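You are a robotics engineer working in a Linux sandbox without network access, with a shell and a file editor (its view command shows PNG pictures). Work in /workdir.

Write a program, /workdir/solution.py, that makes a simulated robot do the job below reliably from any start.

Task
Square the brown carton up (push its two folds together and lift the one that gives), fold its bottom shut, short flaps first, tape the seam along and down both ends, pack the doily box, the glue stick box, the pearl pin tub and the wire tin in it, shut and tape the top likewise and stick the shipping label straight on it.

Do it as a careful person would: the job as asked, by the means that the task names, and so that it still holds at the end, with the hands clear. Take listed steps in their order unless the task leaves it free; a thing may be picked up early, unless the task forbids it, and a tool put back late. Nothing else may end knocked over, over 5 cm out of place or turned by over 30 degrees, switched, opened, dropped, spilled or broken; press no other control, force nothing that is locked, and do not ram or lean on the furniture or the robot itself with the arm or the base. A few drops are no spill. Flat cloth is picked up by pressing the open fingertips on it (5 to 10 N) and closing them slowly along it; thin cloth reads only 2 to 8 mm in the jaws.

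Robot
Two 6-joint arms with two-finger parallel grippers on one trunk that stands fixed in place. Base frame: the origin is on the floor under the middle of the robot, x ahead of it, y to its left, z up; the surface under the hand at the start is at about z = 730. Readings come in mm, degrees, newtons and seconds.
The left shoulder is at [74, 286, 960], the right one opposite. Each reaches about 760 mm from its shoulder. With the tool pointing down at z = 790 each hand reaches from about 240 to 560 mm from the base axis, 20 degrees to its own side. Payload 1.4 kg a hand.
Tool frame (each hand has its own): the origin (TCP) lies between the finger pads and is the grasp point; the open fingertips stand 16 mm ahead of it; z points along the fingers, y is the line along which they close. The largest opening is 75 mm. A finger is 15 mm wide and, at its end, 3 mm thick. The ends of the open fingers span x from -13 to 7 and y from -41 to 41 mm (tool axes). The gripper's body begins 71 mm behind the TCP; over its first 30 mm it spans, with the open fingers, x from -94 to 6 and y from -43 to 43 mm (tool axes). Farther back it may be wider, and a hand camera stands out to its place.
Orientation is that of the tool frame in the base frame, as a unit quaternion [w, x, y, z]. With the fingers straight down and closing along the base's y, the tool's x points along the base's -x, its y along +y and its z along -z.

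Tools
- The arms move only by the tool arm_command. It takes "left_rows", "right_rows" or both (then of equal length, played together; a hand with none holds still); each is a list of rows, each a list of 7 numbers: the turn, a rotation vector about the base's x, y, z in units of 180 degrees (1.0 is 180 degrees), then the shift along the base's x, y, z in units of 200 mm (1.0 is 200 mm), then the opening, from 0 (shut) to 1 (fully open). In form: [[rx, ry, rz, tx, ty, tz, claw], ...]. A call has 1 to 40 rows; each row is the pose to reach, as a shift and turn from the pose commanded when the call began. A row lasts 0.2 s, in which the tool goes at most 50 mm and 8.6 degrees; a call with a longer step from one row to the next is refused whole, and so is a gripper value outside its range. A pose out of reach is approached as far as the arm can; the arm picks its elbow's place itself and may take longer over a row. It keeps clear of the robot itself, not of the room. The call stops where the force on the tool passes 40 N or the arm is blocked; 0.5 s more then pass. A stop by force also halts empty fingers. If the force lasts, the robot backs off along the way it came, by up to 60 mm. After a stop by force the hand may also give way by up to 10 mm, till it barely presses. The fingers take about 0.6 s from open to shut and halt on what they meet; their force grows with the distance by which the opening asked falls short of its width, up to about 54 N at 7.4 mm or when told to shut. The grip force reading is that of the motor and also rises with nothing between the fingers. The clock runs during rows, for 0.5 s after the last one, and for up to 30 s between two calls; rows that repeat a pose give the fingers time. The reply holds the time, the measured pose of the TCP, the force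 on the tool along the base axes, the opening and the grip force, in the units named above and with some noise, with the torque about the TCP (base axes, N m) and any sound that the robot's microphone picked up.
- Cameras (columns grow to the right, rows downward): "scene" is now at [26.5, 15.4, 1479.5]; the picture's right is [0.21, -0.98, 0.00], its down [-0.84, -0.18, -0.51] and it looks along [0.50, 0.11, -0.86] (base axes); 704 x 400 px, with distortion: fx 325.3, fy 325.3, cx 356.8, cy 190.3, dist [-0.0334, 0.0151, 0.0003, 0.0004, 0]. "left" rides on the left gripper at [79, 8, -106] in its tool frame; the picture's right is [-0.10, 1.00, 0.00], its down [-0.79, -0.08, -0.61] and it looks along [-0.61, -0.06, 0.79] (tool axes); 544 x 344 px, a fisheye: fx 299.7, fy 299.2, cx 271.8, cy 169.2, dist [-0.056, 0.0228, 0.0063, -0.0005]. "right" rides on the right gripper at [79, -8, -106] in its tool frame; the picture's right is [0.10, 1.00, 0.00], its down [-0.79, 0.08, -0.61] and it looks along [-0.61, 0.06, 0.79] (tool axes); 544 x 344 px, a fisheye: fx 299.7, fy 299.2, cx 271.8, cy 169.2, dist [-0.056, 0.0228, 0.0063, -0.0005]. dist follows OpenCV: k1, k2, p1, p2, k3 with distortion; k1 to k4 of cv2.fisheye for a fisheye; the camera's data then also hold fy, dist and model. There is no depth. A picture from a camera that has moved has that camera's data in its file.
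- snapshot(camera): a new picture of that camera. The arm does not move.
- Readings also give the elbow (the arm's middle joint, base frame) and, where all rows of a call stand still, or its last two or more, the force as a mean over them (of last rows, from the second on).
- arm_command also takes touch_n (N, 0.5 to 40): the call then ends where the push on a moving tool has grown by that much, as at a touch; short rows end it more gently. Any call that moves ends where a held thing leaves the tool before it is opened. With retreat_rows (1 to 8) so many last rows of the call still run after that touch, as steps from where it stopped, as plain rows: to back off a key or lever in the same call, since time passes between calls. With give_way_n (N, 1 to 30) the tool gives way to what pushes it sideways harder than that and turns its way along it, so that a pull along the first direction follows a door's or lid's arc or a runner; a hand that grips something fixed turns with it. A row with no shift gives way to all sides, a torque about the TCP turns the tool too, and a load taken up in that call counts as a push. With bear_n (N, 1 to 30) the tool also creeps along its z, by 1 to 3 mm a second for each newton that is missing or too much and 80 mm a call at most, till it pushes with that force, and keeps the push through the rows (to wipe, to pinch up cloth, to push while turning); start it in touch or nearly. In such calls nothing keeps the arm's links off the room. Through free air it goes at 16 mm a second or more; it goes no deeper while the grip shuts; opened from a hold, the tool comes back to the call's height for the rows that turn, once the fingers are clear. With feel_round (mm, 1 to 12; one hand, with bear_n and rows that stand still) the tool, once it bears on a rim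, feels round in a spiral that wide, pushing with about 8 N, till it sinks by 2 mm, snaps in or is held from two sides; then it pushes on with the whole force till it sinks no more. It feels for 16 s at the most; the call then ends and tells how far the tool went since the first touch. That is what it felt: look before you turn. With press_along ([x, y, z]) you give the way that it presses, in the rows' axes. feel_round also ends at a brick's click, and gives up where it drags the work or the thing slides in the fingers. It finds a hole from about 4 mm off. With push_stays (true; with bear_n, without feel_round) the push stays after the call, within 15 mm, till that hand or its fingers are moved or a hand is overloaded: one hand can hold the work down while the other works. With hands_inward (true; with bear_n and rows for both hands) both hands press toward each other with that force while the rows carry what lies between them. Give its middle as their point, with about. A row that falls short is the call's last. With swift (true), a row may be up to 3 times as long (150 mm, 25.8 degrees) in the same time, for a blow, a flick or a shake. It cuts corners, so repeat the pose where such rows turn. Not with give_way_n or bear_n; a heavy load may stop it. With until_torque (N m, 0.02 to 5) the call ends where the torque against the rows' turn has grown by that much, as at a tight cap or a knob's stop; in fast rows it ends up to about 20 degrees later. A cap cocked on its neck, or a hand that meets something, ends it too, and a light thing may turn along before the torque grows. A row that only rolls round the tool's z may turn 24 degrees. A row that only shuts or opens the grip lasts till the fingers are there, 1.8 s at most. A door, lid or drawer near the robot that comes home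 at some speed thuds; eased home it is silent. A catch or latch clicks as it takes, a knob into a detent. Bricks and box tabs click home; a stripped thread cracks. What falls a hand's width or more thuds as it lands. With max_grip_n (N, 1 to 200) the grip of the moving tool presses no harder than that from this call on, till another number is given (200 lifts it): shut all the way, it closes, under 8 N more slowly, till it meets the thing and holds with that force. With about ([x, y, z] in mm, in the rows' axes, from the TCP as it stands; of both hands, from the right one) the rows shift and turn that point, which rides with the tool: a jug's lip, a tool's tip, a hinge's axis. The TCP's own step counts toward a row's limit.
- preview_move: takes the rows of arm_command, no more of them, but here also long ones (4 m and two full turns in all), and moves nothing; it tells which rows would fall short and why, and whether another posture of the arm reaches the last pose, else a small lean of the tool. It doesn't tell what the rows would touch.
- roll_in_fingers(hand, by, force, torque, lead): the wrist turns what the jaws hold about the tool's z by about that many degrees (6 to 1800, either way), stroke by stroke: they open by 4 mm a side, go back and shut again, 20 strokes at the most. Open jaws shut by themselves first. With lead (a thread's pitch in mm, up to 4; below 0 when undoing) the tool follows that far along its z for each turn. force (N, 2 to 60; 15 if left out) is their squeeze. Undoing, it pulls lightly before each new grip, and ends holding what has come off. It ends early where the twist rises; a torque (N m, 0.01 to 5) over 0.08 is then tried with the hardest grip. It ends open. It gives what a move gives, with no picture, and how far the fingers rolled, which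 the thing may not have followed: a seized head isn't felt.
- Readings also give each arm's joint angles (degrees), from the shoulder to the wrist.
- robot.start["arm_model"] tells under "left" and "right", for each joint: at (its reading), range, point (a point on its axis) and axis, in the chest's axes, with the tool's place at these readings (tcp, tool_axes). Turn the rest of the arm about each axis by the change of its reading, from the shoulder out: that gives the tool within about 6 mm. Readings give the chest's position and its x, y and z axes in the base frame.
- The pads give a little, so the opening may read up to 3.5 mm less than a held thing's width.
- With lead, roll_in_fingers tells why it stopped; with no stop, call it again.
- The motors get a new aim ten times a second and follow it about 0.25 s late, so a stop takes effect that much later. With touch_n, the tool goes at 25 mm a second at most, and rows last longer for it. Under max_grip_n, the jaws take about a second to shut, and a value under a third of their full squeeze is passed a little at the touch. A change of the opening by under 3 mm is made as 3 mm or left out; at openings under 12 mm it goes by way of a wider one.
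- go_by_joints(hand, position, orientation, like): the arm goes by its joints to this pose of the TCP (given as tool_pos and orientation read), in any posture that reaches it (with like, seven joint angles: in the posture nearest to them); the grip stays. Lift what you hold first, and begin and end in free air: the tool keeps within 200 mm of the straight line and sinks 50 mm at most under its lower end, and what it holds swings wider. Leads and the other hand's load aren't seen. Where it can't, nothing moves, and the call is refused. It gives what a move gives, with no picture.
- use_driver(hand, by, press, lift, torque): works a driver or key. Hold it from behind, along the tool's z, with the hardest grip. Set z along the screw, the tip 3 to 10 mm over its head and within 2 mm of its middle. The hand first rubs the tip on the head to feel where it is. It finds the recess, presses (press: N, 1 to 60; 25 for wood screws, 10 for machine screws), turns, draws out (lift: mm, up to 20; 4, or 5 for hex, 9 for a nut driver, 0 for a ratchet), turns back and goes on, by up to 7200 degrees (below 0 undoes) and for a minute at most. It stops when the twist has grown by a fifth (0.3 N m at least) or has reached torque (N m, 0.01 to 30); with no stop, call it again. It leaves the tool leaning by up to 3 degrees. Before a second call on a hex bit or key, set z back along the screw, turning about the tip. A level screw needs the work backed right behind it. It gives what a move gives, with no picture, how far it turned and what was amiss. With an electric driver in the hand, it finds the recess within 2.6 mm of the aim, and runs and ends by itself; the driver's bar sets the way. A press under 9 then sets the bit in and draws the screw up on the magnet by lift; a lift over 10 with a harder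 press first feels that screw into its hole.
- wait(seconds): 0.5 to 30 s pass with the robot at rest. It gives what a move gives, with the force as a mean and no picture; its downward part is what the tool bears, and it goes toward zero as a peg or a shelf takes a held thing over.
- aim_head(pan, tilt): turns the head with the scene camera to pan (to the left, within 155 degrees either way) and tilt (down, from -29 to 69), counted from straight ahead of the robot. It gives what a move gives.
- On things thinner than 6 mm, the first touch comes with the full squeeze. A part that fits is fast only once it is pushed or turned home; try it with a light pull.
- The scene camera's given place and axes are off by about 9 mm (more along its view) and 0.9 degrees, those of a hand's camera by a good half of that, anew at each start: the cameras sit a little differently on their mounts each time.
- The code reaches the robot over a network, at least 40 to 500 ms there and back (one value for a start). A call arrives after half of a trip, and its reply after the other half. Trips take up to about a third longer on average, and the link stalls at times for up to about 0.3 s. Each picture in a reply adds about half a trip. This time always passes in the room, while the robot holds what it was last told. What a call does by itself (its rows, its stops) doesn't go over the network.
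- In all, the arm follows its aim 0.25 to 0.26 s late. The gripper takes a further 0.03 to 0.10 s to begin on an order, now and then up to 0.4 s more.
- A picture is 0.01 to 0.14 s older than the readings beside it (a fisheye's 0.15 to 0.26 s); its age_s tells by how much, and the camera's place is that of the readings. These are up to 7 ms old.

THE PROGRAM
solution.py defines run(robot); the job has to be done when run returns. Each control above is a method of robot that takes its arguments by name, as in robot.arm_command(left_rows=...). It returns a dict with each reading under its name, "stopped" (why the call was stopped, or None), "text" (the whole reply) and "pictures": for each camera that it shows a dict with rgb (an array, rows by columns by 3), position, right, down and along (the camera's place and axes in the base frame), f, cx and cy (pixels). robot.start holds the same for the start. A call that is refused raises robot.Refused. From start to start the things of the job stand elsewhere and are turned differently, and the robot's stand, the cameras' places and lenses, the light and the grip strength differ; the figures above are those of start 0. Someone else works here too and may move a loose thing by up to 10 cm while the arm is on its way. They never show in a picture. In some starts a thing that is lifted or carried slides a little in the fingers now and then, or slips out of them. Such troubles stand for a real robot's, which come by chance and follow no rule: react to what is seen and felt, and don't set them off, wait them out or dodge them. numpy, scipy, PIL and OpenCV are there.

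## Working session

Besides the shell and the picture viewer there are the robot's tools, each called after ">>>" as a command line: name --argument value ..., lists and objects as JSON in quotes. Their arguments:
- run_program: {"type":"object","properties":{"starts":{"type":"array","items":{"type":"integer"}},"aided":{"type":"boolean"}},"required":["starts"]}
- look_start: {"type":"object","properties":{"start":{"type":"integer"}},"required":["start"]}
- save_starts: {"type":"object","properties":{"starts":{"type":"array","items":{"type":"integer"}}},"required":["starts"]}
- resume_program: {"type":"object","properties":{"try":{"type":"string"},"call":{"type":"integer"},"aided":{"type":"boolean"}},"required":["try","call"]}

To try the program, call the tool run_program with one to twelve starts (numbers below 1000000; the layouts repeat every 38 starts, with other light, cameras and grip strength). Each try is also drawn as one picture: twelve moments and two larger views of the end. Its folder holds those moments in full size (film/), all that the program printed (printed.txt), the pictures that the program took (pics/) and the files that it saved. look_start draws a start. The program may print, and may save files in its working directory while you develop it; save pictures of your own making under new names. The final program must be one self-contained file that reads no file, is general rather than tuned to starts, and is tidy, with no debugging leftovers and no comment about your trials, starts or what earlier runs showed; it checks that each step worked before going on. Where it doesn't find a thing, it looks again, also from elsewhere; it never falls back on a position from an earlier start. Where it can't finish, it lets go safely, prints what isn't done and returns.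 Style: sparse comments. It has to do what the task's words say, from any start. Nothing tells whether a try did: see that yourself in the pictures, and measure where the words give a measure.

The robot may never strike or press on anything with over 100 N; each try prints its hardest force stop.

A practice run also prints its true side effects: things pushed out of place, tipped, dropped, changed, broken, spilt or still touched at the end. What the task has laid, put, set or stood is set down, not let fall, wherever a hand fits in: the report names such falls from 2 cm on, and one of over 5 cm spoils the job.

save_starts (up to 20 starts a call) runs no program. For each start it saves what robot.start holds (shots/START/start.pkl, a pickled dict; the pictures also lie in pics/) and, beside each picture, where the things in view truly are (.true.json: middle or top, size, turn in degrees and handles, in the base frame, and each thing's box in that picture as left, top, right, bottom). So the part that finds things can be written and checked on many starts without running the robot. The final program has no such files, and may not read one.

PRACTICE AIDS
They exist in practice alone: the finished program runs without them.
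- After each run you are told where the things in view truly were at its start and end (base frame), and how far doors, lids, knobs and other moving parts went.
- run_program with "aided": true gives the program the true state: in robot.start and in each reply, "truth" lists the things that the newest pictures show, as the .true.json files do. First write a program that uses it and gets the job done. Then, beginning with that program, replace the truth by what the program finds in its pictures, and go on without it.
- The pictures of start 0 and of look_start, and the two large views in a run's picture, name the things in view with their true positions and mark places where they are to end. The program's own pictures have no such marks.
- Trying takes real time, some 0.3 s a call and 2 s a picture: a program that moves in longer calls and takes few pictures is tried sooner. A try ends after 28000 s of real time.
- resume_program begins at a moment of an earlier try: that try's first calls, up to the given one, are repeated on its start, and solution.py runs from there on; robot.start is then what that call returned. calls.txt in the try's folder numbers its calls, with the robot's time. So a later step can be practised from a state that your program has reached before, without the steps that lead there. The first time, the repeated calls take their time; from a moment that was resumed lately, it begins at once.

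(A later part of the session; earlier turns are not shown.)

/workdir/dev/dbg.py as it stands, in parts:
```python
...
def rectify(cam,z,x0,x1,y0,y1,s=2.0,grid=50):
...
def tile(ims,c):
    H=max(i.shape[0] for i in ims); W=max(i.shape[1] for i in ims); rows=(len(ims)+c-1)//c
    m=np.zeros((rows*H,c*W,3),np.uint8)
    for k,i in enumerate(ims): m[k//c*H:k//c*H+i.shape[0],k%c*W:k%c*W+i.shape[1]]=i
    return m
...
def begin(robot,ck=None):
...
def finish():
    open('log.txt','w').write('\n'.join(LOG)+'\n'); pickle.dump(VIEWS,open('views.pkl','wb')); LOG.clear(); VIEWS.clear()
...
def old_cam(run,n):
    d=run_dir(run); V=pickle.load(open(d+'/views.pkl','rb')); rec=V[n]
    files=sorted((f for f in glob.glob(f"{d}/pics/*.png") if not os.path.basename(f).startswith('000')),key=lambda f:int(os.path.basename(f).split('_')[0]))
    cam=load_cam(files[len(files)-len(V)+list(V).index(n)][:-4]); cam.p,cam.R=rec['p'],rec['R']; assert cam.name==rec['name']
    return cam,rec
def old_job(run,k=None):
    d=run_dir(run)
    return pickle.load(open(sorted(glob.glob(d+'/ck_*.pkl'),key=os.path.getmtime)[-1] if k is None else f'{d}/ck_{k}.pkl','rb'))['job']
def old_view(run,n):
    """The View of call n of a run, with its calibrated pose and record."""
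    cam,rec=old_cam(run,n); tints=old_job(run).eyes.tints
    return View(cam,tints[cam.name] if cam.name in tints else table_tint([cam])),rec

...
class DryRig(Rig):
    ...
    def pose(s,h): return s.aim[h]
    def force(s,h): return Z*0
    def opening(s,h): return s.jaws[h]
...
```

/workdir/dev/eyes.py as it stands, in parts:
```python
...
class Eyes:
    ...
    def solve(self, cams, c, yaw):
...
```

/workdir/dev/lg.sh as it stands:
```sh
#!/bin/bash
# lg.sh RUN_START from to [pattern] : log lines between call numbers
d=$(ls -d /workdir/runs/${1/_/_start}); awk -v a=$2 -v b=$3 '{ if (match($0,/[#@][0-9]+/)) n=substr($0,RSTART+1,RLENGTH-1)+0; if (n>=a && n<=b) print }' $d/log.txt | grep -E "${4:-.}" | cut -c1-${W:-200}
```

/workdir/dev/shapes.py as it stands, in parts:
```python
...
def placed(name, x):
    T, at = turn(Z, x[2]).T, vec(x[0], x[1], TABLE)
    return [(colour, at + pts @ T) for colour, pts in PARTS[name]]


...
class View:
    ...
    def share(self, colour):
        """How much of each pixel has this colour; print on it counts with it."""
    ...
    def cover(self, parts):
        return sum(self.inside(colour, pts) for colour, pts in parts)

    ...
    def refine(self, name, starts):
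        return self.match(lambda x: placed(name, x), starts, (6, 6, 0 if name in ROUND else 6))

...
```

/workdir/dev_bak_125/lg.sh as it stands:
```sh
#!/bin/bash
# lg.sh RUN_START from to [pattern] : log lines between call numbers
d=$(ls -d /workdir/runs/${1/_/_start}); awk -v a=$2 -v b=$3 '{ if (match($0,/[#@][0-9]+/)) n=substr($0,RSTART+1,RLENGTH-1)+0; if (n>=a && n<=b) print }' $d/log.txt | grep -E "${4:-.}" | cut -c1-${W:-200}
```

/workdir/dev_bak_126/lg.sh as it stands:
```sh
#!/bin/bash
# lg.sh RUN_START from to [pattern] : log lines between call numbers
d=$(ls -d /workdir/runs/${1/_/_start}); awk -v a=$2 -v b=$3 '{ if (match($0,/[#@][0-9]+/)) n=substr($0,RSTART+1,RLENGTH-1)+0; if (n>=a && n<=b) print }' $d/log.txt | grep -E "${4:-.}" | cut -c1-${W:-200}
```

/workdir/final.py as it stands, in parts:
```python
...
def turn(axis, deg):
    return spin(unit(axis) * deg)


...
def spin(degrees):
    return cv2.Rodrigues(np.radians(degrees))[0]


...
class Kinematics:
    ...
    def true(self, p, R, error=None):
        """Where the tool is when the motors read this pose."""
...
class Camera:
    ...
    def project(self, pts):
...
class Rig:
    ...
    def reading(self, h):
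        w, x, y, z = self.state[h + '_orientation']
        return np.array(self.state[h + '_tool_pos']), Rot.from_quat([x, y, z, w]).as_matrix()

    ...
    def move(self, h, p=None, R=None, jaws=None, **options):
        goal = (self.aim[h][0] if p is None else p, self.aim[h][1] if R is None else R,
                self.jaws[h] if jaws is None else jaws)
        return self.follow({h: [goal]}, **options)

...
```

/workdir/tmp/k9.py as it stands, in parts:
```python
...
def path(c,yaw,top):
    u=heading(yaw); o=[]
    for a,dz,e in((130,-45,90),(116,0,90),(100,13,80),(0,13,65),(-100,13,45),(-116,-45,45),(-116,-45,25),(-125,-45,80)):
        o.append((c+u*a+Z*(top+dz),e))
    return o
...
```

View /workdir/tmp/a.png

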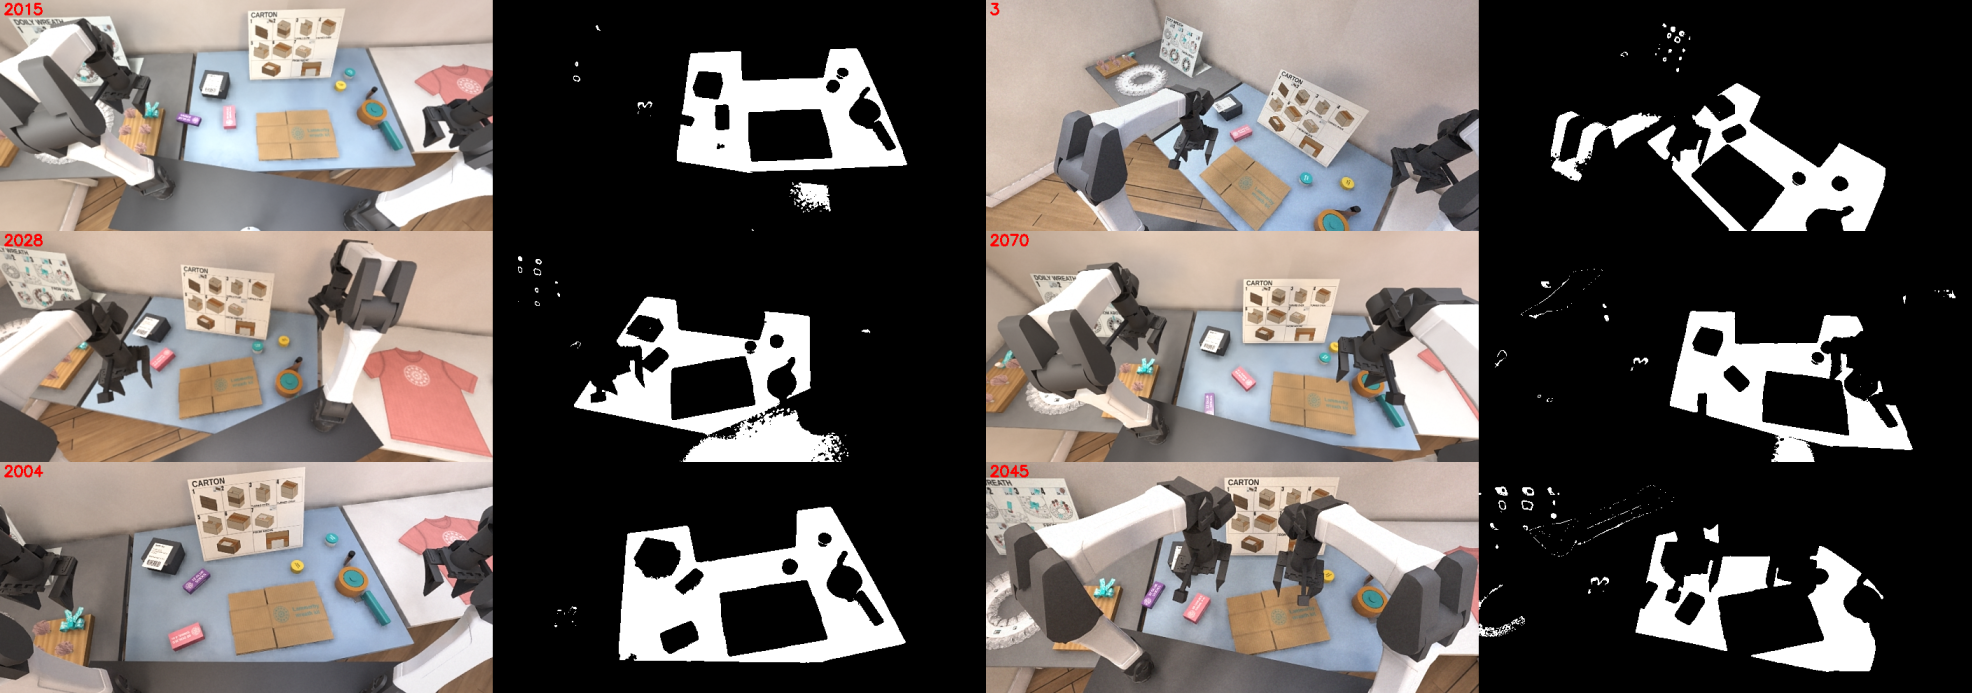

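```bash
cd /workdir/dev; grep -n "^==\|^!!" /workdir/runs/126_start4004/log.txt | cut -c1-170; cat pack.py
```

```text
1:== 0 finding the things call 0 t0 | c[391, 30, 732] y-103 t0
50:== 1 squaring the carton up call 66 t69 | c[391, 30, 732] y-103 t0 lw=2
99:== 2 standing the carton up call 110 t154 | c[389, 8, 732] y-88 t0 lw=82
112:== 3 folding the bottom shut call 123 t178 | c[348, -96, 846] y-45 t90 lw=79
161:== 4 getting the tape gun ready call 160 t243 | c[360, -104, 846] y-45 t90 bbf=50 btf=2 fbf=53 lbf=89 lw=87 rbf=90
252:== 5 taping the bottom call 237 t360 | c[360, -104, 846] y-45 t90 bbf=50 fbf=53 lbf=89 lw=87 rbf=90
321:== 6 turning the carton over call 299 t482 | c[360, -106, 846] y-45 t90 bbf=90 fbf=90 ftf=2 lbf=90 lw=87 rbf=90
349:== 7 packing the glue stick box call 323 t531 | c[413, 44, 777] y-46 t90 bbf=90 fbf=90 lbf=90 lw=87 rbf=90
369:== 8 packing the doily box call 343 t565 | c[413, 44, 777] y-46 t90 bbf=90 fbf=90 lbf=90 lw=87 rbf=90 | glue -18,42,18 y4 t0
390:!! #364 Upset the doily box has moved confirm:129<take:55
396:!! #367 Upset stopped in row 3 (left hand): the force on the tool passed its limit at 40 N (the readings are from after the  withdraw:38<attempt:18
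421:== 9 packing the wire tin call 392 t639 | c[413, 44, 777] y-46 t90 bbf=90 fbf=90 lbf=90 lw=87 rbf=90 | doily -22,-14,23 y-1 t3 | glue -18,42,18 y4 t0
434:!! #403 Upset stopped in row 7 (right hand): the held thing left the tool; the commanded pose is now the measured one stow:172<pack:235
459:== 10 packing the pearl pin tub call 428 t699 | c[413, 44, 777] y-46 t90 bbf=90 fbf=90 lbf=90 lw=87 rbf=90 | doily -23,-14,23 y-1 t0 | glue -18,42,18 y4 t0 | wire -60
479:== 11 folding the top shut call 448 t732 | c[413, 44, 777] y-46 t90 bbf=90 fbf=90 lbf=90 lw=87 rbf=90 | doily -23,-14,23 y-1 t0 | glue -18,42,18 y4 t0 | pearl -3,-11,
537:== 12 taping the top call 496 t816 | c[486, -10, 777] y-48 t90 bbf=90 btf=53 fbf=90 ftf=49 lbf=90 ltf=89 lw=87 rbf=90 rtf=90 | doily -22,-11,22 y1 t3 | glue -16,43,18
607:== 13 sticking the label on call 558 t938 | c[486, -10, 777] y-48 t90 bbf=90 btf=90 fbf=90 ftf=90 lbf=90 ltf=90 lw=87 rbf=90 rtf=90 | doily -21,-12,22 y1 t3 | glue -1
645:== 14 putting the tape gun back call 596 t1019 | c[479, -14, 777] y-52 t90 bbf=90 btf=90 fbf=90 ftf=90 lbf=90 ltf=90 lw=87 rbf=90 rtf=90 | doily -14,-5,22 y5 t3 | glu
648:== done call 597 t1019 c[479, -14, 777] y-52 t90 bbf=90 btf=90 fbf=90 ftf=90 lbf=90 ltf=90 lw=87 rbf=90 rtf=90 | doily -14,-5,22 y5 t3 | glue -13,50,18 y5 t0 | pearl 
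from tape import *

HAND_FOR = {DOILIES: 'left', GLUE: 'left', TUB: 'right', TIN: 'right'}
# In the carton: the middle along and across, the height of the bed, and the hand's pitch and roll.
BED = {GLUE: (-22, 37, FLOOR, -3, 18), DOILIES: (-30, -20, FLOOR, -3, -8),
       TIN: (-62, -16, FLOOR + 32, -4, -3), TUB: (-4, -16, FLOOR + 32, -2, -3)}
OFF_CENTRE = {GLUE: (17, 6, -5), DOILIES: (25,), TUB: (0,), TIN: (0,)}
GRIP_HEIGHT = {GLUE: 23, DOILIES: 30, TUB: 29, TIN: 24}
UPRIGHT, ANY_PITCH = (-3, 2, 7), (-25, -15, -3, *range(5, 51, 5), 53, 56, 58)


def wide(name):
    return min(75, SIZE[name][1] + 22)


def paper_on(view, c, yaw):
    """The largest pale patch on the shut carton's top: its turn against the carton, and its size in labels."""
    top = np.stack(np.meshgrid(np.arange(-96, 97), np.arange(-68, 69), [LOW + 2]), -1)[:, :, 0]
    px = view.cam.project(c + top @ turn(Z, yaw).T).astype(np.float32)
    pale = cv2.remap(view.cam.warmth, px[..., 0], px[..., 1], cv2.INTER_LINEAR) < 0.6
    rims = cv2.findContours(cv2.morphologyEx(pale.astype(np.uint8), cv2.MORPH_OPEN, np.ones((5, 5))), cv2.RETR_EXTERNAL, cv2.CHAIN_APPROX_NONE)[0]
    if not rims:
        return 0.0, 0.0
    rim = max(rims, key=cv2.contourArea)
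    return wrap(cv2.minAreaRect(rim)[2], 90), cv2.contourArea(rim) / (114 * 76)


class Packer(Dragger):
    held = None  # the item in a hand: its name, and its middle and axes in the tool's frame

    def grasps(self, name, c, yaw, pitches, blocks):
        """The hand's poses for taking an item at this place among these prisms, the best first."""
        kin = self.rig.kin[HAND_FOR[name]]
        ahead = bearing(c - kin.base)
        found = []
        for way, pitch in product(ahead + np.arange(-90, 91, 15) if name in ROUND else (yaw, yaw + 180), pitches):
            R = down(way, pitch)
            offsets = (-2, -7, -12, -16) if pitch > 15 else OFF_CENTRE[name]
            for off in offsets:
                p = c + heading(way) * off + Z * max(GRIP_HEIGHT[name], pitch - 31)
                margin = kin.margin(p, R)
                if margin > 5 and kin.margin(p + Z * 45, R) > 2:
                    room = min(clearance(p + Z * up, R, wide(name), blocks) for up in (0, 45))
                    if room > 3:
                        found.append((min(margin, 18) + 2 * min(room, 14) - abs(pitch + 3) / 2 - abs(wrap(way - ahead)) / 30
                                      - (2.5 if pitch > 15 else 1) * (offsets[0] - off), p, R))
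                        break
        return [g[1:] for g in sorted(found, key=lambda g: -g[0])]

    def take(self, name, p, R):
        rig, h = self.rig, HAND_FOR[name]
        c, yaw = self.eyes.places[name]
        high = Z * max(170, self.eyes.blocks(POSTER)[:, 6].max() + 20)
        rig.follow({h: [(*rig.eased(h, p + high, R), 75), rig.eased(h, p + Z * 90, R, 6), (p + Z * 45, R)]}, step=40, spin=8)
        seen, turned = self.eyes.confirm(h, name, np.interp(-R[2, 2], (0.6, 0.9), (0.3, 0.75)))
        T = turn(Z, 0 if name in ROUND else turned - yaw)
        p, R = seen + T @ (p - c), T @ R
        aim = p + rig.lag(h) * [1, 1, 0]
        if not rig.feel(h, [(aim + Z * 35, R, wide(name)), (aim, R, wide(name))], 12, 7):
            rig.settle(h, p, step=4, touch_n=12)
        if rig.pose(h)[0][2] > p[2] + 7:
            raise Upset(f'the hand met something over the {name}')
        rig.grip(h, 0, 7)
        rig.grip(h, 0, 18)
        if not -8 < rig.opening(h) - SIZE[name][1] < 4:
            raise Upset(f"the {name} isn't in the fingers")
        p, R = rig.pose(h)
        self.eyes.places[name] = seen, bearing(R[:, 1]) - 90
        self.held = name, R.T @ (seen + Z * SIZE[name][2] / 2 - p) * [1, 0, 1], R.T @ turn(Z, self.eyes.places[name][1])
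        rig.move(h, p + Z * 25, R, step=12, carrying=True)

    def holding(self, c, yaw):
        """The hand's pose with the held item standing at this place."""
        name, middle, frame_in_hand = self.held
        R = turn(Z, yaw) @ frame_in_hand.T
        return c + Z * SIZE[name][2] / 2 - R @ middle, R

    def headroom(self, goal):
        """The least height at which the held item gets to a pose of the hand, or None."""
        name, middle, frame_in_hand = self.held
        h = HAND_FOR[name]
        blocks = self.eyes.blocks(name)
        base = block(0, 0, *SIZE[name][:2], *[-SIZE[name][2] / 2] * 2) @ frame_in_hand.T + middle
        start = self.rig.aim[h][0] - Z * 25, self.rig.aim[h][1]
        for up in (25, 50, 75, 95):
            way = [(p + Z * up, R) for p, R in (blend(start, goal, t) for t in np.linspace(0, 1, 9))]
            if all(self.rig.kin[h].margin(p, R) > 1 and clearance(p, R, SIZE[name][1], blocks) > 3
                   and gaps(p + base @ R.T, blocks).min() > 6 for p, R in way[1:]):
                return up
        return None

    def spot(self, room, later):
        """A place (c, yaw, height on the way) for the held item, where it can best be taken from among the later prisms."""
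        name = self.held[0]
        kin, blocks = self.rig.kin[HAND_FOR[name]], self.eyes.blocks(name)
        here, spots = self.eyes.places[name][0], []
        for c in GRID[::4, ::4][room[::4, ::4] > SIZE[name][1] / 2 + 10]:
            reach = np.linalg.norm((c - kin.base)[:2])
            for aside in (0, -30, 30, -60, 60) if 230 < reach < 660 else ():
                yaw = bearing(c - kin.base) + aside
                free = room[cells(footprint(prisms(name, c, yaw), 30))].min()
                if free > 8:
                    spots.append((np.linalg.norm(c - here) / 5 + 2 * max(0, reach - 500) + 2 * max(0, 290 - c[0])
                                  + 2 * max(0, 32 - free) + abs(aside) / 4, c, yaw))
        usable = []
        for _, c, yaw in sorted(spots, key=lambda s: s[0])[:800]:
            p, R = self.holding(c, yaw)
            if kin.margin(p, R) > 6 and clearance(p, R, wide(name), blocks) > 5 and (up := self.headroom((p, R))):
                usable.append((c, yaw, up))
                if self.grasps(name, c, yaw, UPRIGHT, later):
                    return usable[-1]
                if len(usable) > 40:
                    break
        return usable[0] if usable else None

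    def set_down(self, c, yaw, up):
        rig, name = self.rig, self.held[0]
        h = HAND_FOR[name]
        p, R = self.holding(c, yaw)
        rig.follow({h: [(rig.aim[h][0] + Z * (up - 25), rig.aim[h][1]), (p + Z * up, R), (p + Z * 15, R)]}, step=25, carrying=True)
        rig.feel(h, [(p - Z * 3, R)], 6, 9, 4)
        rig.grip(h, wide(name))
        self.held = None
        self.eyes.places[name] = c, yaw
        rig.rise(h, 120)

    def relocate(self, name, avoid, later):
        """Moves an item to bare table outside the prisms to avoid; returns whether it could."""
        eyes = self.eyes
        eyes.survey([name])
        c, yaw = eyes.places[name]
        own = gaps(GRID, prisms(name, c, yaw)) < 32
        room = room_in((eyes.bare | own & eyes.extent) & (gaps(GRID, np.vstack([avoid, eyes.blocks(name)])) > 10))
        ways = self.grasps(name, c, yaw, ANY_PITCH, eyes.blocks(name))
        if not ways:
            return False
        self.take(name, *ways[0])
        spot = self.spot(room, later)
        self.set_down(*spot or (*eyes.places[name], 25))
        self.home(HAND_FOR[name])
        return spot is not None

    def draw_out(self, name):
        """Draws an item that can't be picked up well to where it can; returns whether it could."""
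        blocks = self.eyes.blocks(name)
        for pitches in (UPRIGHT, ANY_PITCH[::2]):
            if plan := self.drag_plan(name, self.eyes.places[name][0] + Z * SIZE[name][2],
                                      lambda *at: self.grasps(name, *at, pitches, blocks), blocks):
                self.drag(name, *plan)
                self.home()
                return True
        return False

    def stow(self, c, yaw, check):
        """Lowers the held item into the open carton."""
        rig = self.rig
        name, middle, frame_in_hand = self.held
        h = HAND_FOR[name]
        u, v = axes(yaw)
        along, across, bed, pitch, roll = BED[name]
        R = turn(u, roll) @ down(yaw, pitch)
        along += OFF_CENTRE[name][0] - np.clip(-np.dot(frame_in_hand[:, 0], middle), min(OFF_CENTRE[name]), OFF_CENTRE[name][0])
        low = np.abs((R @ frame_in_hand)[2]) @ vec(*SIZE[name]) / 2
        p = c + u * along + v * across + Z * (bed + low) - R @ middle

        def over(height):
            aside = v * across * np.interp(height, (0, 20, 130), (0, -0.1, -0.9))
            lean = turn(u, roll * np.interp(height, (35, 130), (1, 0)))
            return rig.eased(h, p + Z * height + aside, lean @ down(yaw, pitch * np.interp(height, (45, 100), (1, 0))), 6)

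        top = 190 - bed
        rig.follow({h: [rig.eased(h, rig.aim[h][0] * [1, 1, 0] + Z * (p[2] + top + 10), rig.aim[h][1]), over(top)]}, carrying=True)
        check()
        rig.follow({h: [over(height) for height in (150, 130, 100, 70, 45)]}, step=14, carrying=True)
        p = p + rig.lag(h) * [0.7, 0.7, 0]
        rig.feel(h, [over(height) for height in (25, 12, -4)], 8, 16)
        if rig.pose(h)[0][2] > p[2] + 14:
            rig.follow({h: [over(height) for height in (45, 70, 100, 130, top)]}, step=20, carrying=True)
            raise Upset(f'the {name} caught on something in the carton')
        rig.grip(h, SIZE[name][1] + 8)
        self.held = None
        rig.follow({h: [over(height) for height in (20, 45, 70, 100, 130, top)]}, step=20)

    def packed(self, name, c, yaw):
        """Whether the hand's camera shows the item in the carton; if so, it is struck off the things on the table."""
        rig, h = self.rig, HAND_FOR[name]
        rig.move(h, *rig.eased(h, c + Z * 215 - heading(yaw) * 40, down(yaw), 6), 75, step=40)
        view = self.eyes.view(h)
        self.home(h)
        inside = c + block(0, 0, LENGTH, WIDTH, FLOOR, SHORT_HEIGHT) @ turn(Z, yaw).T
        colour, pts = PARTS[name][0]
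        if view.inside(colour, inside)[0] > 0.15 * view.inside(colour, c + pts)[2]:
            del self.eyes.places[name]
        return name not in self.eyes.places


class Labeller(Hands):
    def pinch(self, centre, way, pitch):
        """The left hand's pose, jaws above each other, on the near end of a label that points this way."""
        u, v = axes(way)
        R = down(way + 40, pitch) @ turn(Z, 90)
        return centre - u * 44 - v * 15 - R[:, 2] * 13, R

    def take_label(self):
        """Returns the hand's pitch, and its pose in the label's frame."""
        rig, eyes = self.rig, self.eyes
        c, yaw = eyes.places[LABEL]
        pitch = max(range(64, 50, -3), key=lambda pitch: min(rig.kin['left'].margin(*self.pinch(c + Z * 75, yaw + 90, pitch)), 8))
        p, R = self.pinch(c + Z * 75, yaw + 90, pitch)
        ahead = heading(yaw + 130)
        rig.follow({'left': [(*rig.eased('left', p - ahead * 70 + Z * 90, R), 50), (p - ahead * 50 + Z * 20, R)]}, step=40, spin=8)
        c, yaw = eyes.confirm('left', LABEL, 0.4)
        p, R = self.pinch(c + Z * 75, yaw + 90, pitch)
        rig.move('left', p - ahead * 25 + Z * 5, R, 26, step=8)
        rig.move('left', p + rig.lag('left'), step=5, touch_n=10)
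        rig.grip('left', 0)
        u, T = heading(yaw + 90), turn(Z, yaw + 90)
        p, R = rig.pose('left')
        hold = T.T @ (p - c - Z * 75) * [1, 1, 0] + Z * 13 * math.cos(math.radians(pitch)), T.T @ R
        rig.follow({'left': [(p + Z * up - u * back, R) for up, back in ((8, 20), (28, 60), (110, 70))]}, step=8)
        return hold

    def lay_label(self, c, yaw, hold):
        """Lays the held label on the carton's top, far end first, and pins it with the right hand."""
        rig = self.rig
        u, v = axes(yaw)
        T = turn(Z, yaw)
        middle = c - v * 22 + Z * (LOW + BOARD / 2)
        p, R = middle + T @ hold[0] + Z * 7 - u * 10 - v * 4, T @ hold[1]
        upright_hand = down(yaw + 90, 12, 12)

        def finger(along, across, up, force=0):
            tip = middle + u * along + v * across + Z * up
            return *self.press('right', tip - upright_hand[:, 2] * 16, upright_hand, -Z * force, tip), 0

        rig.follow({'left': [rig.eased('left', p + Z * 125 + u * 20, R, 6), (p + Z * 80 + u * 20, R)]}, step=25)
        rig.follow({'left': [(p + Z * up + u * ahead, R) for up, ahead in ((60, 14), (40, 8), (20, 2), (2, 0))]}, step=8)
        rig.follow({'right': [finger(60, -20, 110), finger(28, 0, 25)]}, step=40)
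        rig.move('right', *finger(28, 0, 4, 5), step=6)
        self.bear('right', 8)
        back = -heading(yaw + 40)
        rig.follow({'left': [(p + Z * 5, R, 12)] * 2})
        rig.follow({'left': [(p + back * away + Z * up, R) for away, up in ((15, 6), (40, 8), (70, 50))]}, step=6)

        def holder(up, force=0):
            R, tip = down(yaw, 32, -40), middle - u * 80 + v * 75 + Z * up
            return *self.press('left', tip - R[:, 2] * 16, R, -Z * force, tip), 0

        rig.follow({'left': [(p + back * 60 + v * 90 + Z * 90, R), holder(70), holder(15)]})
        rig.move('left', *holder(6, 12), step=6)
        self.bear('left', 12)
        level = np.dot(rig.pose('right')[0] + upright_hand[:, 2] * 16 - middle, Z)
        path = []
        for across in (0, -15, 15, -30, 30):
            for along in (52, -52):
                path += [finger(0, across, level + 8), finger(0, across, level, 5), finger(along, across, level, 5),
                         finger(along, across, level + 8)]
        rig.follow({'right': [finger(28, 0, level + 8), *path, finger(0, 0, 50)]}, step=14)
        rig.follow({'left': [holder(40)]})
```

```bash
cd /workdir/dev; W=260 ./lg.sh 126_4004 359 375; cat room.py
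```

```text
@360 carton [366.6  -0.2] -44.2 skew 93.2 [ 8.2 12.   0.   8. ] agree 0.84 err [2.8 8. ] 1.8 0.5 | c[413, 44, 777] y-46 t90 bbf=90 fbf=90 lbf=90 lw=87 rbf=90 0.1s
@361 locate doily box worth 0.95 [541.1 177.3 166.8] err [-3.9  9.3] 1.8 0.0s
  #362 take:54<pack:234  L [573.1 158.8 816.6] F[-4.7  0.9  1. ] o74.9   
  #363 view:36<confirm:120 {'seconds': 0.5} L [568.2 160.  811.2] F[-4.4  1.3  0.4] o74.9 R [ 264.1 -455.7 1003.6] F[-0.8 -0.4  0.7] o0.0   
!! #364 Upset the doily box has moved confirm:129<take:55
@364 confirm doily box the doily box has moved err [-3.9  9.3] 1.8
  #365 withdraw:26<attempt:18 {'seconds': 1.5} L [569.2 159.7 812.5] F[-5.   2.  -1.1] o74.9 R [ 264.1 -455.7 1003.6] F[-1.2  0.   0. ] o0.0   
  #366 withdraw:37<attempt:18 {'max_grip_n': 200} L [568.  160.8 811.7] F[-3.2  0.7  0. ] o74.9 R [ 264.  -456.7 1003.6] F[-1.3  0.7 -0.7] o12.2   
  ? #367 withdraw:38<attempt:18 margin -99 gap 999 plate 121
  #367 withdraw:38<attempt:18  L [561.8 161.5 817.5] F[ 5.2 -1.2 -1.6] o74.9 R [ 264.  -456.7 1003.6] F[-0.9  1.9 -0.2] o12.2  stopped in row 3 (left hand): the force on the tool passed its limit at 40 N (the readings are from after the stop); the commanded po
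!! #367 Upset stopped in row 3 (left hand): the force on the tool passed its limit at 40 N (the readings are from after the  withdraw:38<attempt:18
  #368 withdraw:26<attempt:18 {'seconds': 1.5} L [560.7 161.7 816.8] F[ 4.1 -0.7 -0.9] o74.9 R [ 264.  -456.7 1003.7] F[-0.1  0.7 -0.8] o12.2   {'stops so far': '1, the hardest at 40 N'}
  #369 withdraw:37<attempt:18 {'max_grip_n': 200} L [561.4 161.  817.1] F[-1.6  0.5 -0.7] o74.9 R [ 264.1 -456.6 1003.7] F[-0.1  0.6  0. ] o24.0   {'stops so far': '1, the hardest at 40 N'}
  ? #370 withdraw:38<attempt:18 margin -99 gap 999 plate 121
  #370 withdraw:38<attempt:18  L [548.3 164.7 871.8] F[ 3.3 -1.2  0.8] o74.9 R [ 264.1 -456.6 1003.7] F[-0.2 -0.3 -0.5] o24.0   {'stops so far': '1, the hardest at 40 N'}
  #371 withdraw:40<attempt:18  L [ 290.7  414.4 1008.5] F[ 0.9 -0.8  1.2] o74.9   {'stops so far': '1, the hardest at 40 N'}
@373 carton [366.4  -0.1] -44.5 skew 92.2 [ 5.8 14.  -2.  10.8] agree 0.85 err [2.6 8.2] 1.5 -0.5 | c[413, 44, 777] y-46 t90 bbf=90 fbf=90 lbf=90 lw=87 rbf=90 0.2s
@374 locate doily box worth 0.95 [540.9 177.3 165.9] err [-4.1  9.3] 0.9 0.0s
  #375 take:54<pack:234  L [572.2 156.9 815.2] F[-5.7  1.6  0.7] o74.9   {'stops so far': '1, the hardest at 40 N'}
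from core import *

LENGTH, WIDTH, HEIGHT, FLAP, BOARD = 200.0, 140.0, 91.0, 70.5, 3.5
SHORT_HEIGHT, FLOOR = 84.0, 7.0
TALL, LOW = 161.5, 92.75  # the upper long hinges, with the lower flaps open and shut
DOILIES, GLUE, TUB, TIN = 'doily box', 'glue stick box', 'pearl pin tub', 'wire tin'
GUN, UPTURNED_GUN, LABEL, POSTER = 'tape gun', 'upturned tape gun', 'shipping label', 'poster'
FLAT, CARTON, FOOT = 'flat carton', 'carton', "carton's foot"
SIZE = {DOILIES: (105, 54, 32), GLUE: (108, 40, 22), TUB: (52, 52, 35), TIN: (51, 51, 26)}
ROUND = (TUB, TIN)
FALLEN = {GUN: (UPTURNED_GUN,)}  # the other ways in which a thing may lie

# Upright prisms in each thing's own frame: middle x and y, turn, length, width, corner radius, height.
SHAPE = {name: [(0, 0, 0, l, w, w / 2 * (name in ROUND), h)] for name, (l, w, h) in SIZE.items()}
SHAPE[GUN] = [(-89, -17, 0, 128, 24, 0, 48), (36.5, 10, 0, 105, 105, 52, 58), (110, -33, -30, 96, 40, 10, 56)]
SHAPE[UPTURNED_GUN] = np.array(SHAPE[GUN]) * (1, -1, -1, 1, 1, 1, 1)
SHAPE[LABEL] = [(0, 26, 0, 120, 118, 0, 75), (0, 0, 0, 76, 114, 0, 76)]
SHAPE[FLAT] = [(70, 0, 0, 347, 232, 0, 10)]
SHAPE[FOOT] = [(0, 0, 0, 207, 147, 0, 90)]
SHAPE[CARTON] = [(0, 0, 0, 227, 167, 0, 172)]  # with room for its flaps to lean
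SHAPE[POSTER] = [(25 + 40 * k, 0, 0, 50, 420, 0, 70 + 70 * k) for k in range(4)]


def axes(yaw):
    return heading(yaw), heading(yaw + 90)


def tilted(a, b, deg):
    return a * math.cos(math.radians(deg)) + b * math.sin(math.radians(deg))


def prisms(name, c, yaw):
    out = np.array(SHAPE[name], float)
    out[:, :2] = c[:2] + out[:, :2] @ turn(Z, yaw)[:2, :2].T
    out[:, 2] += yaw
    return out


def gaps(points, blocks):
    """Distance of each point from the nearest prism."""
    x, y = (points[..., None, :2] - blocks[:, :2]).T
    cos, sin = (f(np.radians(blocks[:, 2])) for f in (np.cos, np.sin))
    a = np.abs(x.T * cos + y.T * sin) - blocks[:, 3] / 2 + blocks[:, 5]
    b = np.abs(y.T * cos - x.T * sin) - blocks[:, 4] / 2 + blocks[:, 5]
    aside = np.hypot(np.maximum(a, 0), np.maximum(b, 0)) + np.minimum(np.maximum(a, b), 0) - blocks[:, 5]
    return np.maximum(aside, points[..., 2:] - TABLE - blocks[:, 6]).min(-1)


def footprint(blocks, spacing=20):
    """Points on the table that cover the prisms."""
    out = []
    for x, y, yaw, length, width, radius, _ in blocks:
        a, b = np.meshgrid(*(np.linspace(-s / 2, s / 2, int(s / spacing) + 2) for s in (length, width)))
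        u, v = axes(yaw)
        pts = vec(x, y, TABLE) + a.reshape(-1, 1) * u + b.reshape(-1, 1) * v
        out.append(pts[gaps(pts, np.array([[x, y, yaw, length, width, radius, 1]])) < 4])
    return np.vstack(out)


def hand_balls(jaws):
    """The hand as spheres (x, y, z, radius) in the tool's frame; the fingertips come first."""
    finger = ((5.5, 14.5, 1.5), (-6.5, 14.5, 1.5), (3, 0, 4), (-20, 0, 4), (0, -22, 7), (-38, -22, 7),
              (-4, -48, 11), (-45, -48, 11), (-84, -52, 11))
    balls = [(x, s * (jaws / 2 + r), z, r) for x, z, r in finger for s in (-1, 1)]
    balls += [(x, y, -71, 11) for x in (-84, -44, -4) for y in (-33, 0, 33)]
    balls += [(79, 0, -119, 17), (40, 0, -117, 8)] + [(-44, 0, z, 34) for z in (-120, -165, -210)]
    return np.array(balls, float)


def clearance(p, R, jaws, blocks):
    """Room between the hand and the prisms, the robot's own stand and (but for the fingertips) the table."""
    balls = hand_balls(jaws)
    at = p + balls[:, :3] @ R.T
    room = np.minimum(gaps(at, blocks), np.maximum(at[:, 0] - 172, at[:, 2] - 872))
    room[8:] = np.minimum(room[8:], at[8:, 2] - TABLE)
    return float((room - balls[:, 3]).min())
```

```bash
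cd /workdir/dev; cat > /tmp/t4.py <<'E'
import sys; sys.path.insert(0,'/workdir/dev')
from dbg import *
run,n,name=sys.argv[1],int(sys.argv[2]),{'d':DOILIES,'g':GLUE,'t':TIN,'p':TUB,'G':GUN,'l':LABEL}[sys.argv[3]]
view,rec=old_view(run,n); x0=vec(*map(float,sys.argv[4:7]))
x=view.refine(name,[x0]); print(x,view.cover(placed(name,x)))
im=cv2.resize(view.cam.rgb[...,::-1],None,fx=2,fy=2); m=cv2.resize(cv2.cvtColor((view.share(PARTS[name][0][0])*255).astype(np.uint8),cv2.COLOR_GRAY2BGR),None,fx=2,fy=2)
for xx,col in((x0,(0,0,255)),(x,(0,255,0))):
    for c,pts in placed(name,xx):
        for i in (im,m): cv2.polylines(i,[cv2.convexHull((view.cam.project(pts)*2).astype(np.int32))],True,col,1)
cv2.imwrite('/workdir/tmp/a.png',cv2.resize(np.hstack([im,m]),None,fx=.7,fy=.7))
E
python3 /tmp/t4.py 126_4004 364 d 541.1 177.3 166.8; W=200 ./lg.sh 126_4004 375 384; grep "solve" /workdir/runs/126_start4004/log.txt
```

```text
[594.4 167.2 166.8] [12955.5    12.4 12970.6]
  #375 take:54<pack:234  L [572.2 156.9 815.2] F[-5.7  1.6  0.7] o74.9   {'stops so far': '1, the hardest at 40 N'}
  #376 view:36<confirm:120 {'seconds': 0.5} L [568.3 158.4 809.7] F[-4.5  1.   0.1] o74.9 R [ 264.1 -456.7 1003.7] F[-0.1  0.4  0. ] o24.0   {'stops so far': '1, the hardest at 40 N'}
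@377 confirm doily box  err [-4.1  9.3] 0.9
  #378 take:59<pack:234 {'touch_n': 12} L [566.9 159.5 765. ] F[ 6.3 -1.6 -1.4] o74.9   {'stops so far': '1, the hardest at 40 N'}
  #379 take:63<pack:234 {'max_grip_n': 7} L [567.4 158.9 765.6] F[ 3.5 -1.7  2.1] o53.4   {'stops so far': '1, the hardest at 40 N'}
  #380 take:64<pack:234 {'max_grip_n': 18} L [567.4 159.4 765.4] F[-3.7  1.4  0.9] o52.8   {'stops so far': '1, the hardest at 40 N'}
  #381 take:70<pack:234  L [568.3 159.2 790.9] F[-5.1  0.9 -0.2] o52.8   {'stops so far': '1, the hardest at 40 N'}
  #382 stow:172<pack:235  L [358.1 -13.6 963.8] F[ 2.1 -1.7  1. ] o52.8   {'stops so far': '1, the hardest at 40 N'}
@383 expect [-4.5 -2.4  0.9] c[413, 44, 777] y-46 t90 bbf=90 fbf=90 lbf=90 lw=87 rbf=90
  #384 stow:174<pack:235  L [348.8 -24.1 826.2] F[-1.2  0.3 -0.1] o52.8   {'stops so far': '1, the hardest at 40 N'}
@65 solve 0.87 [ 3.3  3.4 -1.1 -2.6  1.9  2.9  0.4 -0.1 -0.2 -3.   4.8 -4.5  0.1 -0.2  0.3  0.6  2.1  5.  -0.6 -0.2 -0.3 -0.4 -0.3  0.9  3.2  2.  -3.7 11.5 -3.6 -1.7  0.3 -0.5 -0.3  0.   0.3  0.2  3.4 -0.5 -0.8
```

View /workdir/tmp/a.png

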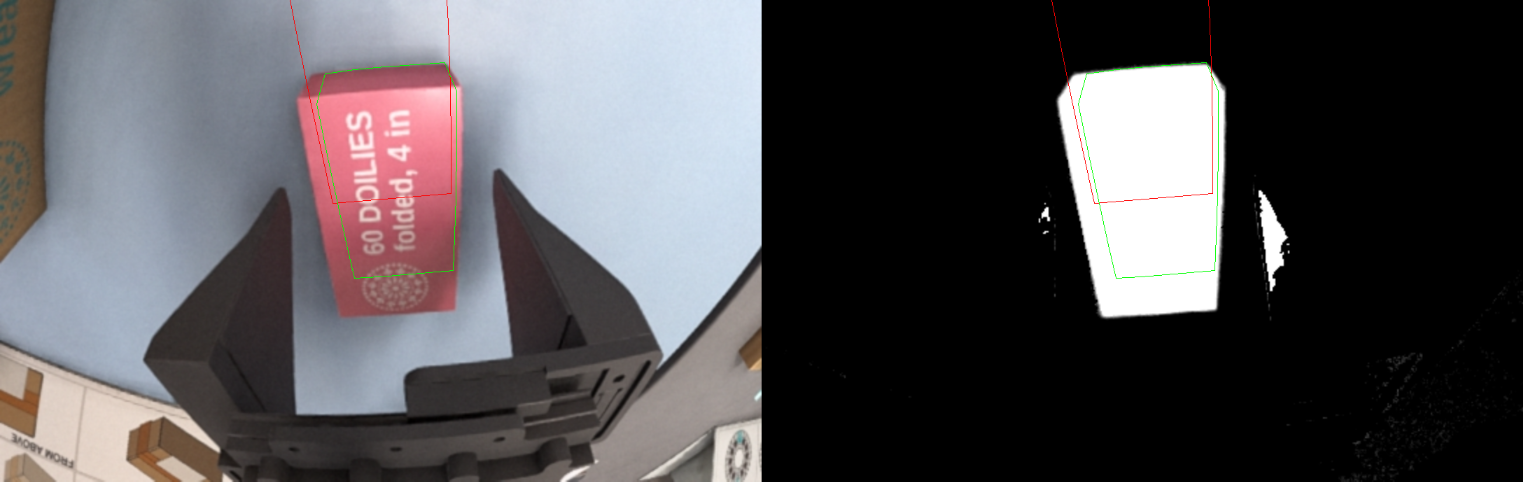

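```bash
cd /workdir/dev; cat > /tmp/t5.py <<'E'
import sys; sys.path.insert(0,'/workdir/dev')
from dbg import *
cam,rec=old_cam('126_4004',364); job=old_job('126_4004',8); rig=job.rig; kin=rig.kin['left']
print('given',cam.given[0],cam.given[1][:,2]*100,'used',cam.p,cam.R[:,2]*100, rec['hands']['left'][0],rec['hands']['left'][1]*100)
p,R=cam.given; at,turned=rig.mount['left']; P,RR=p-R@turned.T@at,R@turned.T
print(P,kin.solve(P,RR)[0],kin.range,kin.zero,kin.stretched)
print(kin.true(P,RR)); print(rec['truth'][DOILIES])
E
python3 /tmp/t5.py; grep -n "^ *36[2-4]\b" /workdir/runs/126_start4004/calls.txt | cut -c1-300
```

```text
given [473.2 190.3 899.6] [ 71.9 -22.6 -65.7] used [476.4 198.  908.2] [ 66.8 -22.1 -71. ] [565.6 171.8 806.3] [[-96.7  22.5  12. ]
 [ 22.3  97.4  -2.9]
 [-12.4  -0.1 -99.2]]
[567.5 159.9 811.3] [14.3 72.1 28.5 68.3 87.6  4.9] [[-148.   173. ]
 [ -88.   118. ]
 [  20.8  175. ]
 [ -88.    88. ]
 [   2.   178. ]
 [-118.   118. ]] [   0.    90.    13.8  -13.8   90.  -180. ] 25.780957103679867
(array([564.8, 171.7, 806.4]), array([[-1. ,  0.2,  0.1],
       [ 0.2,  1. , -0. ],
       [-0.1, -0. , -1. ]]))
{'name': 'doily box', 'centre': [545.0, 168.0, 746.0], 'size': [105.0, 54.0, 32.0], 'yaw': 165.0, 'tilt': 0, 'foot_top_z': [730.0, 762.0]}
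362:362 591.5 s arm_command
363:363 592.5 s wait
364:364 592.5 s snapshot
```

```bash
cd /workdir/dev; cat > /tmp/t5.py <<'E'
import sys; sys.path.insert(0,'/workdir/dev')
from dbg import *
ims=[]
job=old_job('126_4004',8)
for n in (361,364,377):
    cam,rec=old_cam('126_4004',n); print(n,rec['where'],rec['truth'].get(DOILIES))
    ims.append(rectify(cam,762,250,850,-150,450,1.0,100))
ims.append(cv2.resize(cam.rgb[...,::-1],(600,380)))
cv2.imwrite('/workdir/tmp/a.png',tile(ims,4))
E
python3 /tmp/t5.py; ls /workdir/runs/126_start4004/pics | grep left | tail -12; cat /workdir/runs/126_start4004/pics/$(ls /workdir/runs/126_start4004/pics | grep left.json | tail -4 | head -1)
```

```text
361 view:36<look:45 {'name': 'doily box', 'centre': [545.0, 168.0, 746.0], 'size': [105.0, 54.0, 32.0], 'yaw': 165.0, 'tilt': 0, 'foot_top_z': [730.0, 762.0]}
364 view:36<confirm:120 {'name': 'doily box', 'centre': [545.0, 168.0, 746.0], 'size': [105.0, 54.0, 32.0], 'yaw': 165.0, 'tilt': 0, 'foot_top_z': [730.0, 762.0]}
377 view:36<confirm:120 {'name': 'doily box', 'centre': [545.0, 168.0, 746.0], 'size': [105.0, 54.0, 32.0], 'yaw': 165.0, 'tilt': 0, 'foot_top_z': [730.0, 762.0]}
381_left.json
381_left.png
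396_left.json
396_left.png
409_left.json
409_left.png
422_left.json
422_left.png
585_left.json
585_left.png
599_left.json
599_left.png
{"position": [473.9, 190.8, 897.6], "right": [0.2845, 0.9579, -0.0393], "down": [0.6363, -0.158, 0.7551], "along": [0.7171, -0.2399, -0.6545], "f": 299.7, "cx": 271.8, "cy": 169.2, "fy": 299.2, "dist": [-0.056, 0.0228, 0.0063, -0.0005], "model": "fisheye", "age_s": 0.216}
```

View /workdir/tmp/a.png

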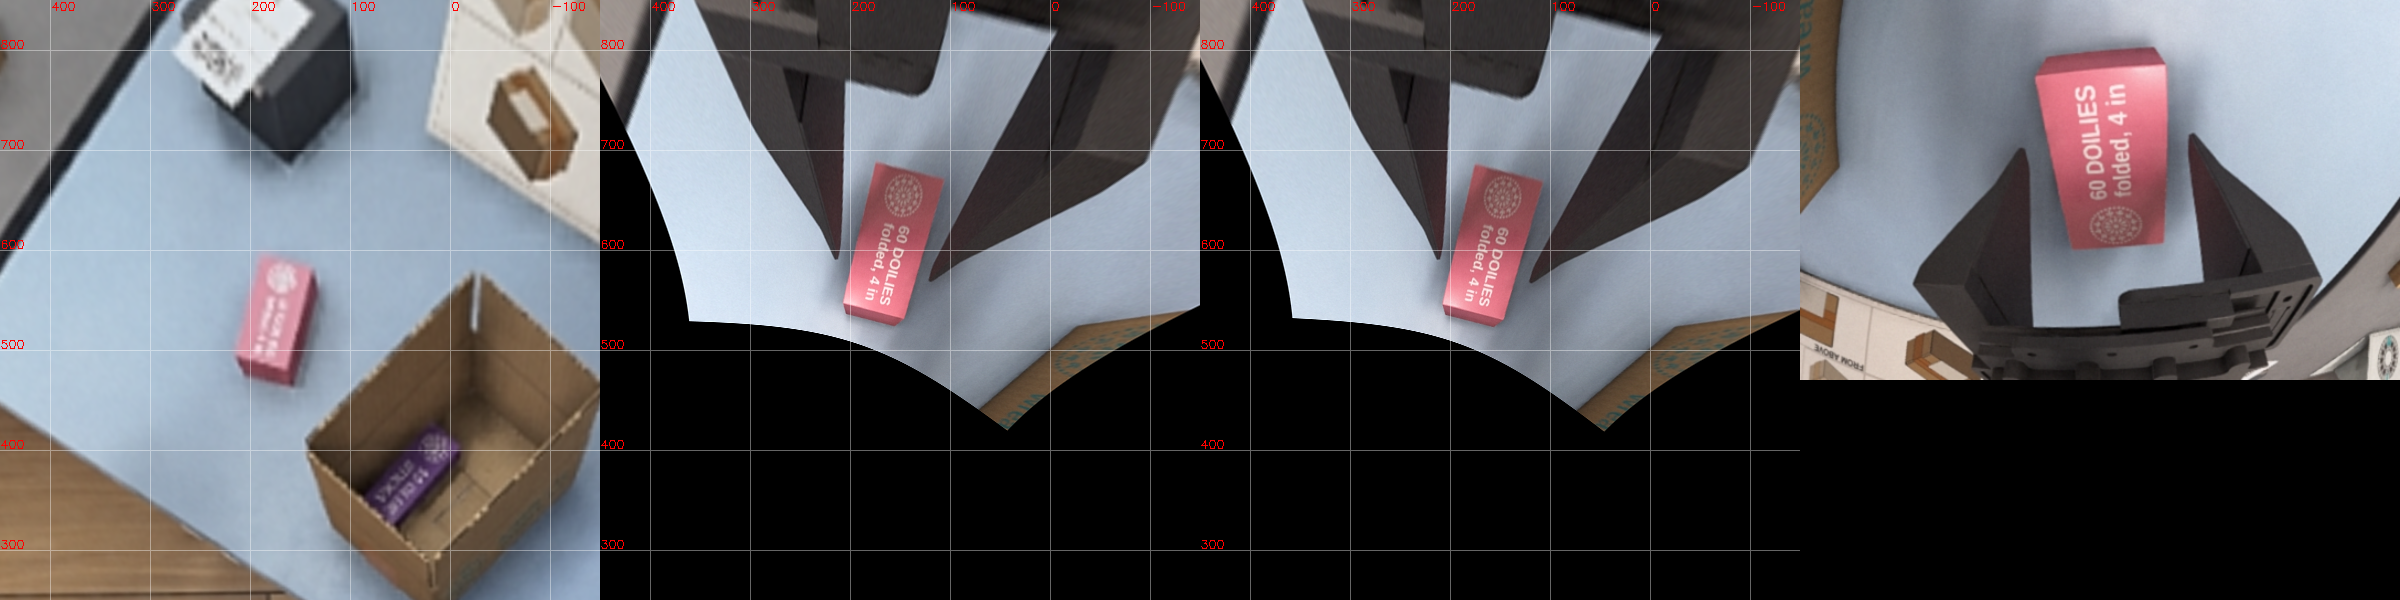

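```bash
cd /workdir/dev; cat > /tmp/t6.py <<'E'
import sys; sys.path.insert(0,'/workdir/dev')
from dbg import *
from scipy.optimize import least_squares
cam,rec=old_cam('126_4004',364)
s=1/1.4
px=np.array([(298,97),(462,85),(455,309),(339,317),(312,72),(447,62)])*s
T=turn(Z,-15); P=vec(545,168,730)+np.array([(-52.5,-27,32),(-52.5,27,32),(52.5,27,32),(52.5,-27,32),(-52.5,-27,0),(-52.5,27,0)])@T.T
p0,R0=cam.given
def res(x):
    cam.p,cam.R=p0+x[:3],spin(x[3:])@R0
    return (cam.project(P)-px).ravel()
r=least_squares(res,np.zeros(6)); print(r.x,r.fun)
rig=old_job('126_4004',8).rig; at,turned=rig.mount['left']; print('tcp',cam.p-cam.R@turned.T@at,'z',(cam.R@turned.T)[:,2]*100,'read',p0-R0@turned.T@at,(R0@turned.T)[:,2]*100)
E
python3 /tmp/t6.py; ls /workdir/runs/126_start4004/; grep -n "36[0-9] " /workdir/runs/126_start4004/calls.txt | head -12; ls /workdir/runs/126_start4004/pics | grep png | tr '\n' ' ' | cut -c600-1500
```

```text
[-16.6   3.5  -6.4   6.1  10.3  -4. ] [-0.2 -0.3  0.3 -0.3 -0.2  0.1  0.3 -0.4 -0.4  0.4  0.2  0.5]
tcp [531.3 167.9 786.6] z [  -0.5    1.2 -100. ] read [567.5 159.9 811.3] [ 17.7  -8.8 -98. ]
calls.txt
ck_0.pkl
ck_1.pkl
ck_10.pkl
ck_11.pkl
ck_12.pkl
ck_13.pkl
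ck_14.pkl
ck_2.pkl
ck_3.pkl
ck_4.pkl
ck_5.pkl
ck_6.pkl
ck_7.pkl
ck_8.pkl
ck_9.pkl
film
film.png
log.txt
pics
printed.txt
solution.py
views.pkl
360:360 587.5 s snapshot
361:361 587.7 s snapshot
362:362 591.5 s arm_command
363:363 592.5 s wait
364:364 592.5 s snapshot
365:365 594.7 s wait
366:366 595.6 s arm_command
367:367 596.8 s arm_command
368:368 598.9 s wait
369:369 599.8 s arm_command
ene.png 190_right.png 204_right.png 218_scene.png 219_scene.png 220_scene.png 223_left.png 236_scene.png 239_left.png 253_right.png 266_scene.png 267_scene.png 268_scene.png 269_scene.png 272_right.png 278_scene.png 320_scene.png 321_scene.png 324_left.png 329_right.png 332_scene.png 334_scene.png 343_scene.png 345_scene.png 355_scene.png 356_scene.png 357_scene.png 360_left.png 366_scene.png 373_left.png 376_scene.png 377_scene.png 378_scene.png 381_left.png 392_scene.png 393_scene.png 396_left.png 405_scene.png 406_scene.png 409_left.png 415_scene.png 422_left.png 425_scene.png 426_scene.png 429_right.png 441_scene.png 442_scene.png 445_right.png 451_scene.png 458_right.png 461_scene.png 462_scene.png 465_right.png 471_scene.png 478_right.png 481_scene.png 483_scene.png 492_scene.png 494_scene.png 529_scene.png 530_scene.png 531_scene.png 532_scene.png 535_right.png 541_scene.png 581_sc
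```

```bash
cd /workdir; cat > solution.py <<'E'
import sys; sys.path.insert(0,'/workdir/dev')
from dbg import *
def run(robot):
    spy,job=begin(robot,'126_4004/8'); rig=job.rig; h='left'
    for a in HANDS: rig.aim[a],rig.order[a],rig.jaws[a]=rig.pose(a),rig.reading(a),rig.opening(a)
    p,R=rig.aim[h]
    for d in ((0,0,0),(0,0,-6),(0,0,-12),(-10,0,0),(-20,0,0),(-40,0,0),(0,0,0)):
        rig.move(h,p+vec(*d),R,step=5)
        view=job.eyes.view(h); x=view.refine(DOILIES,[vec(541,177,166),vec(590,167,166)])
        print(d,rig.reading(h)[0],np.array(rig.state['left_joint angles']),x,view.cover(placed(DOILIES,x)),view.share('pink').sum(),rig.force(h))
    finish()
E
```

```text
(no output)
```

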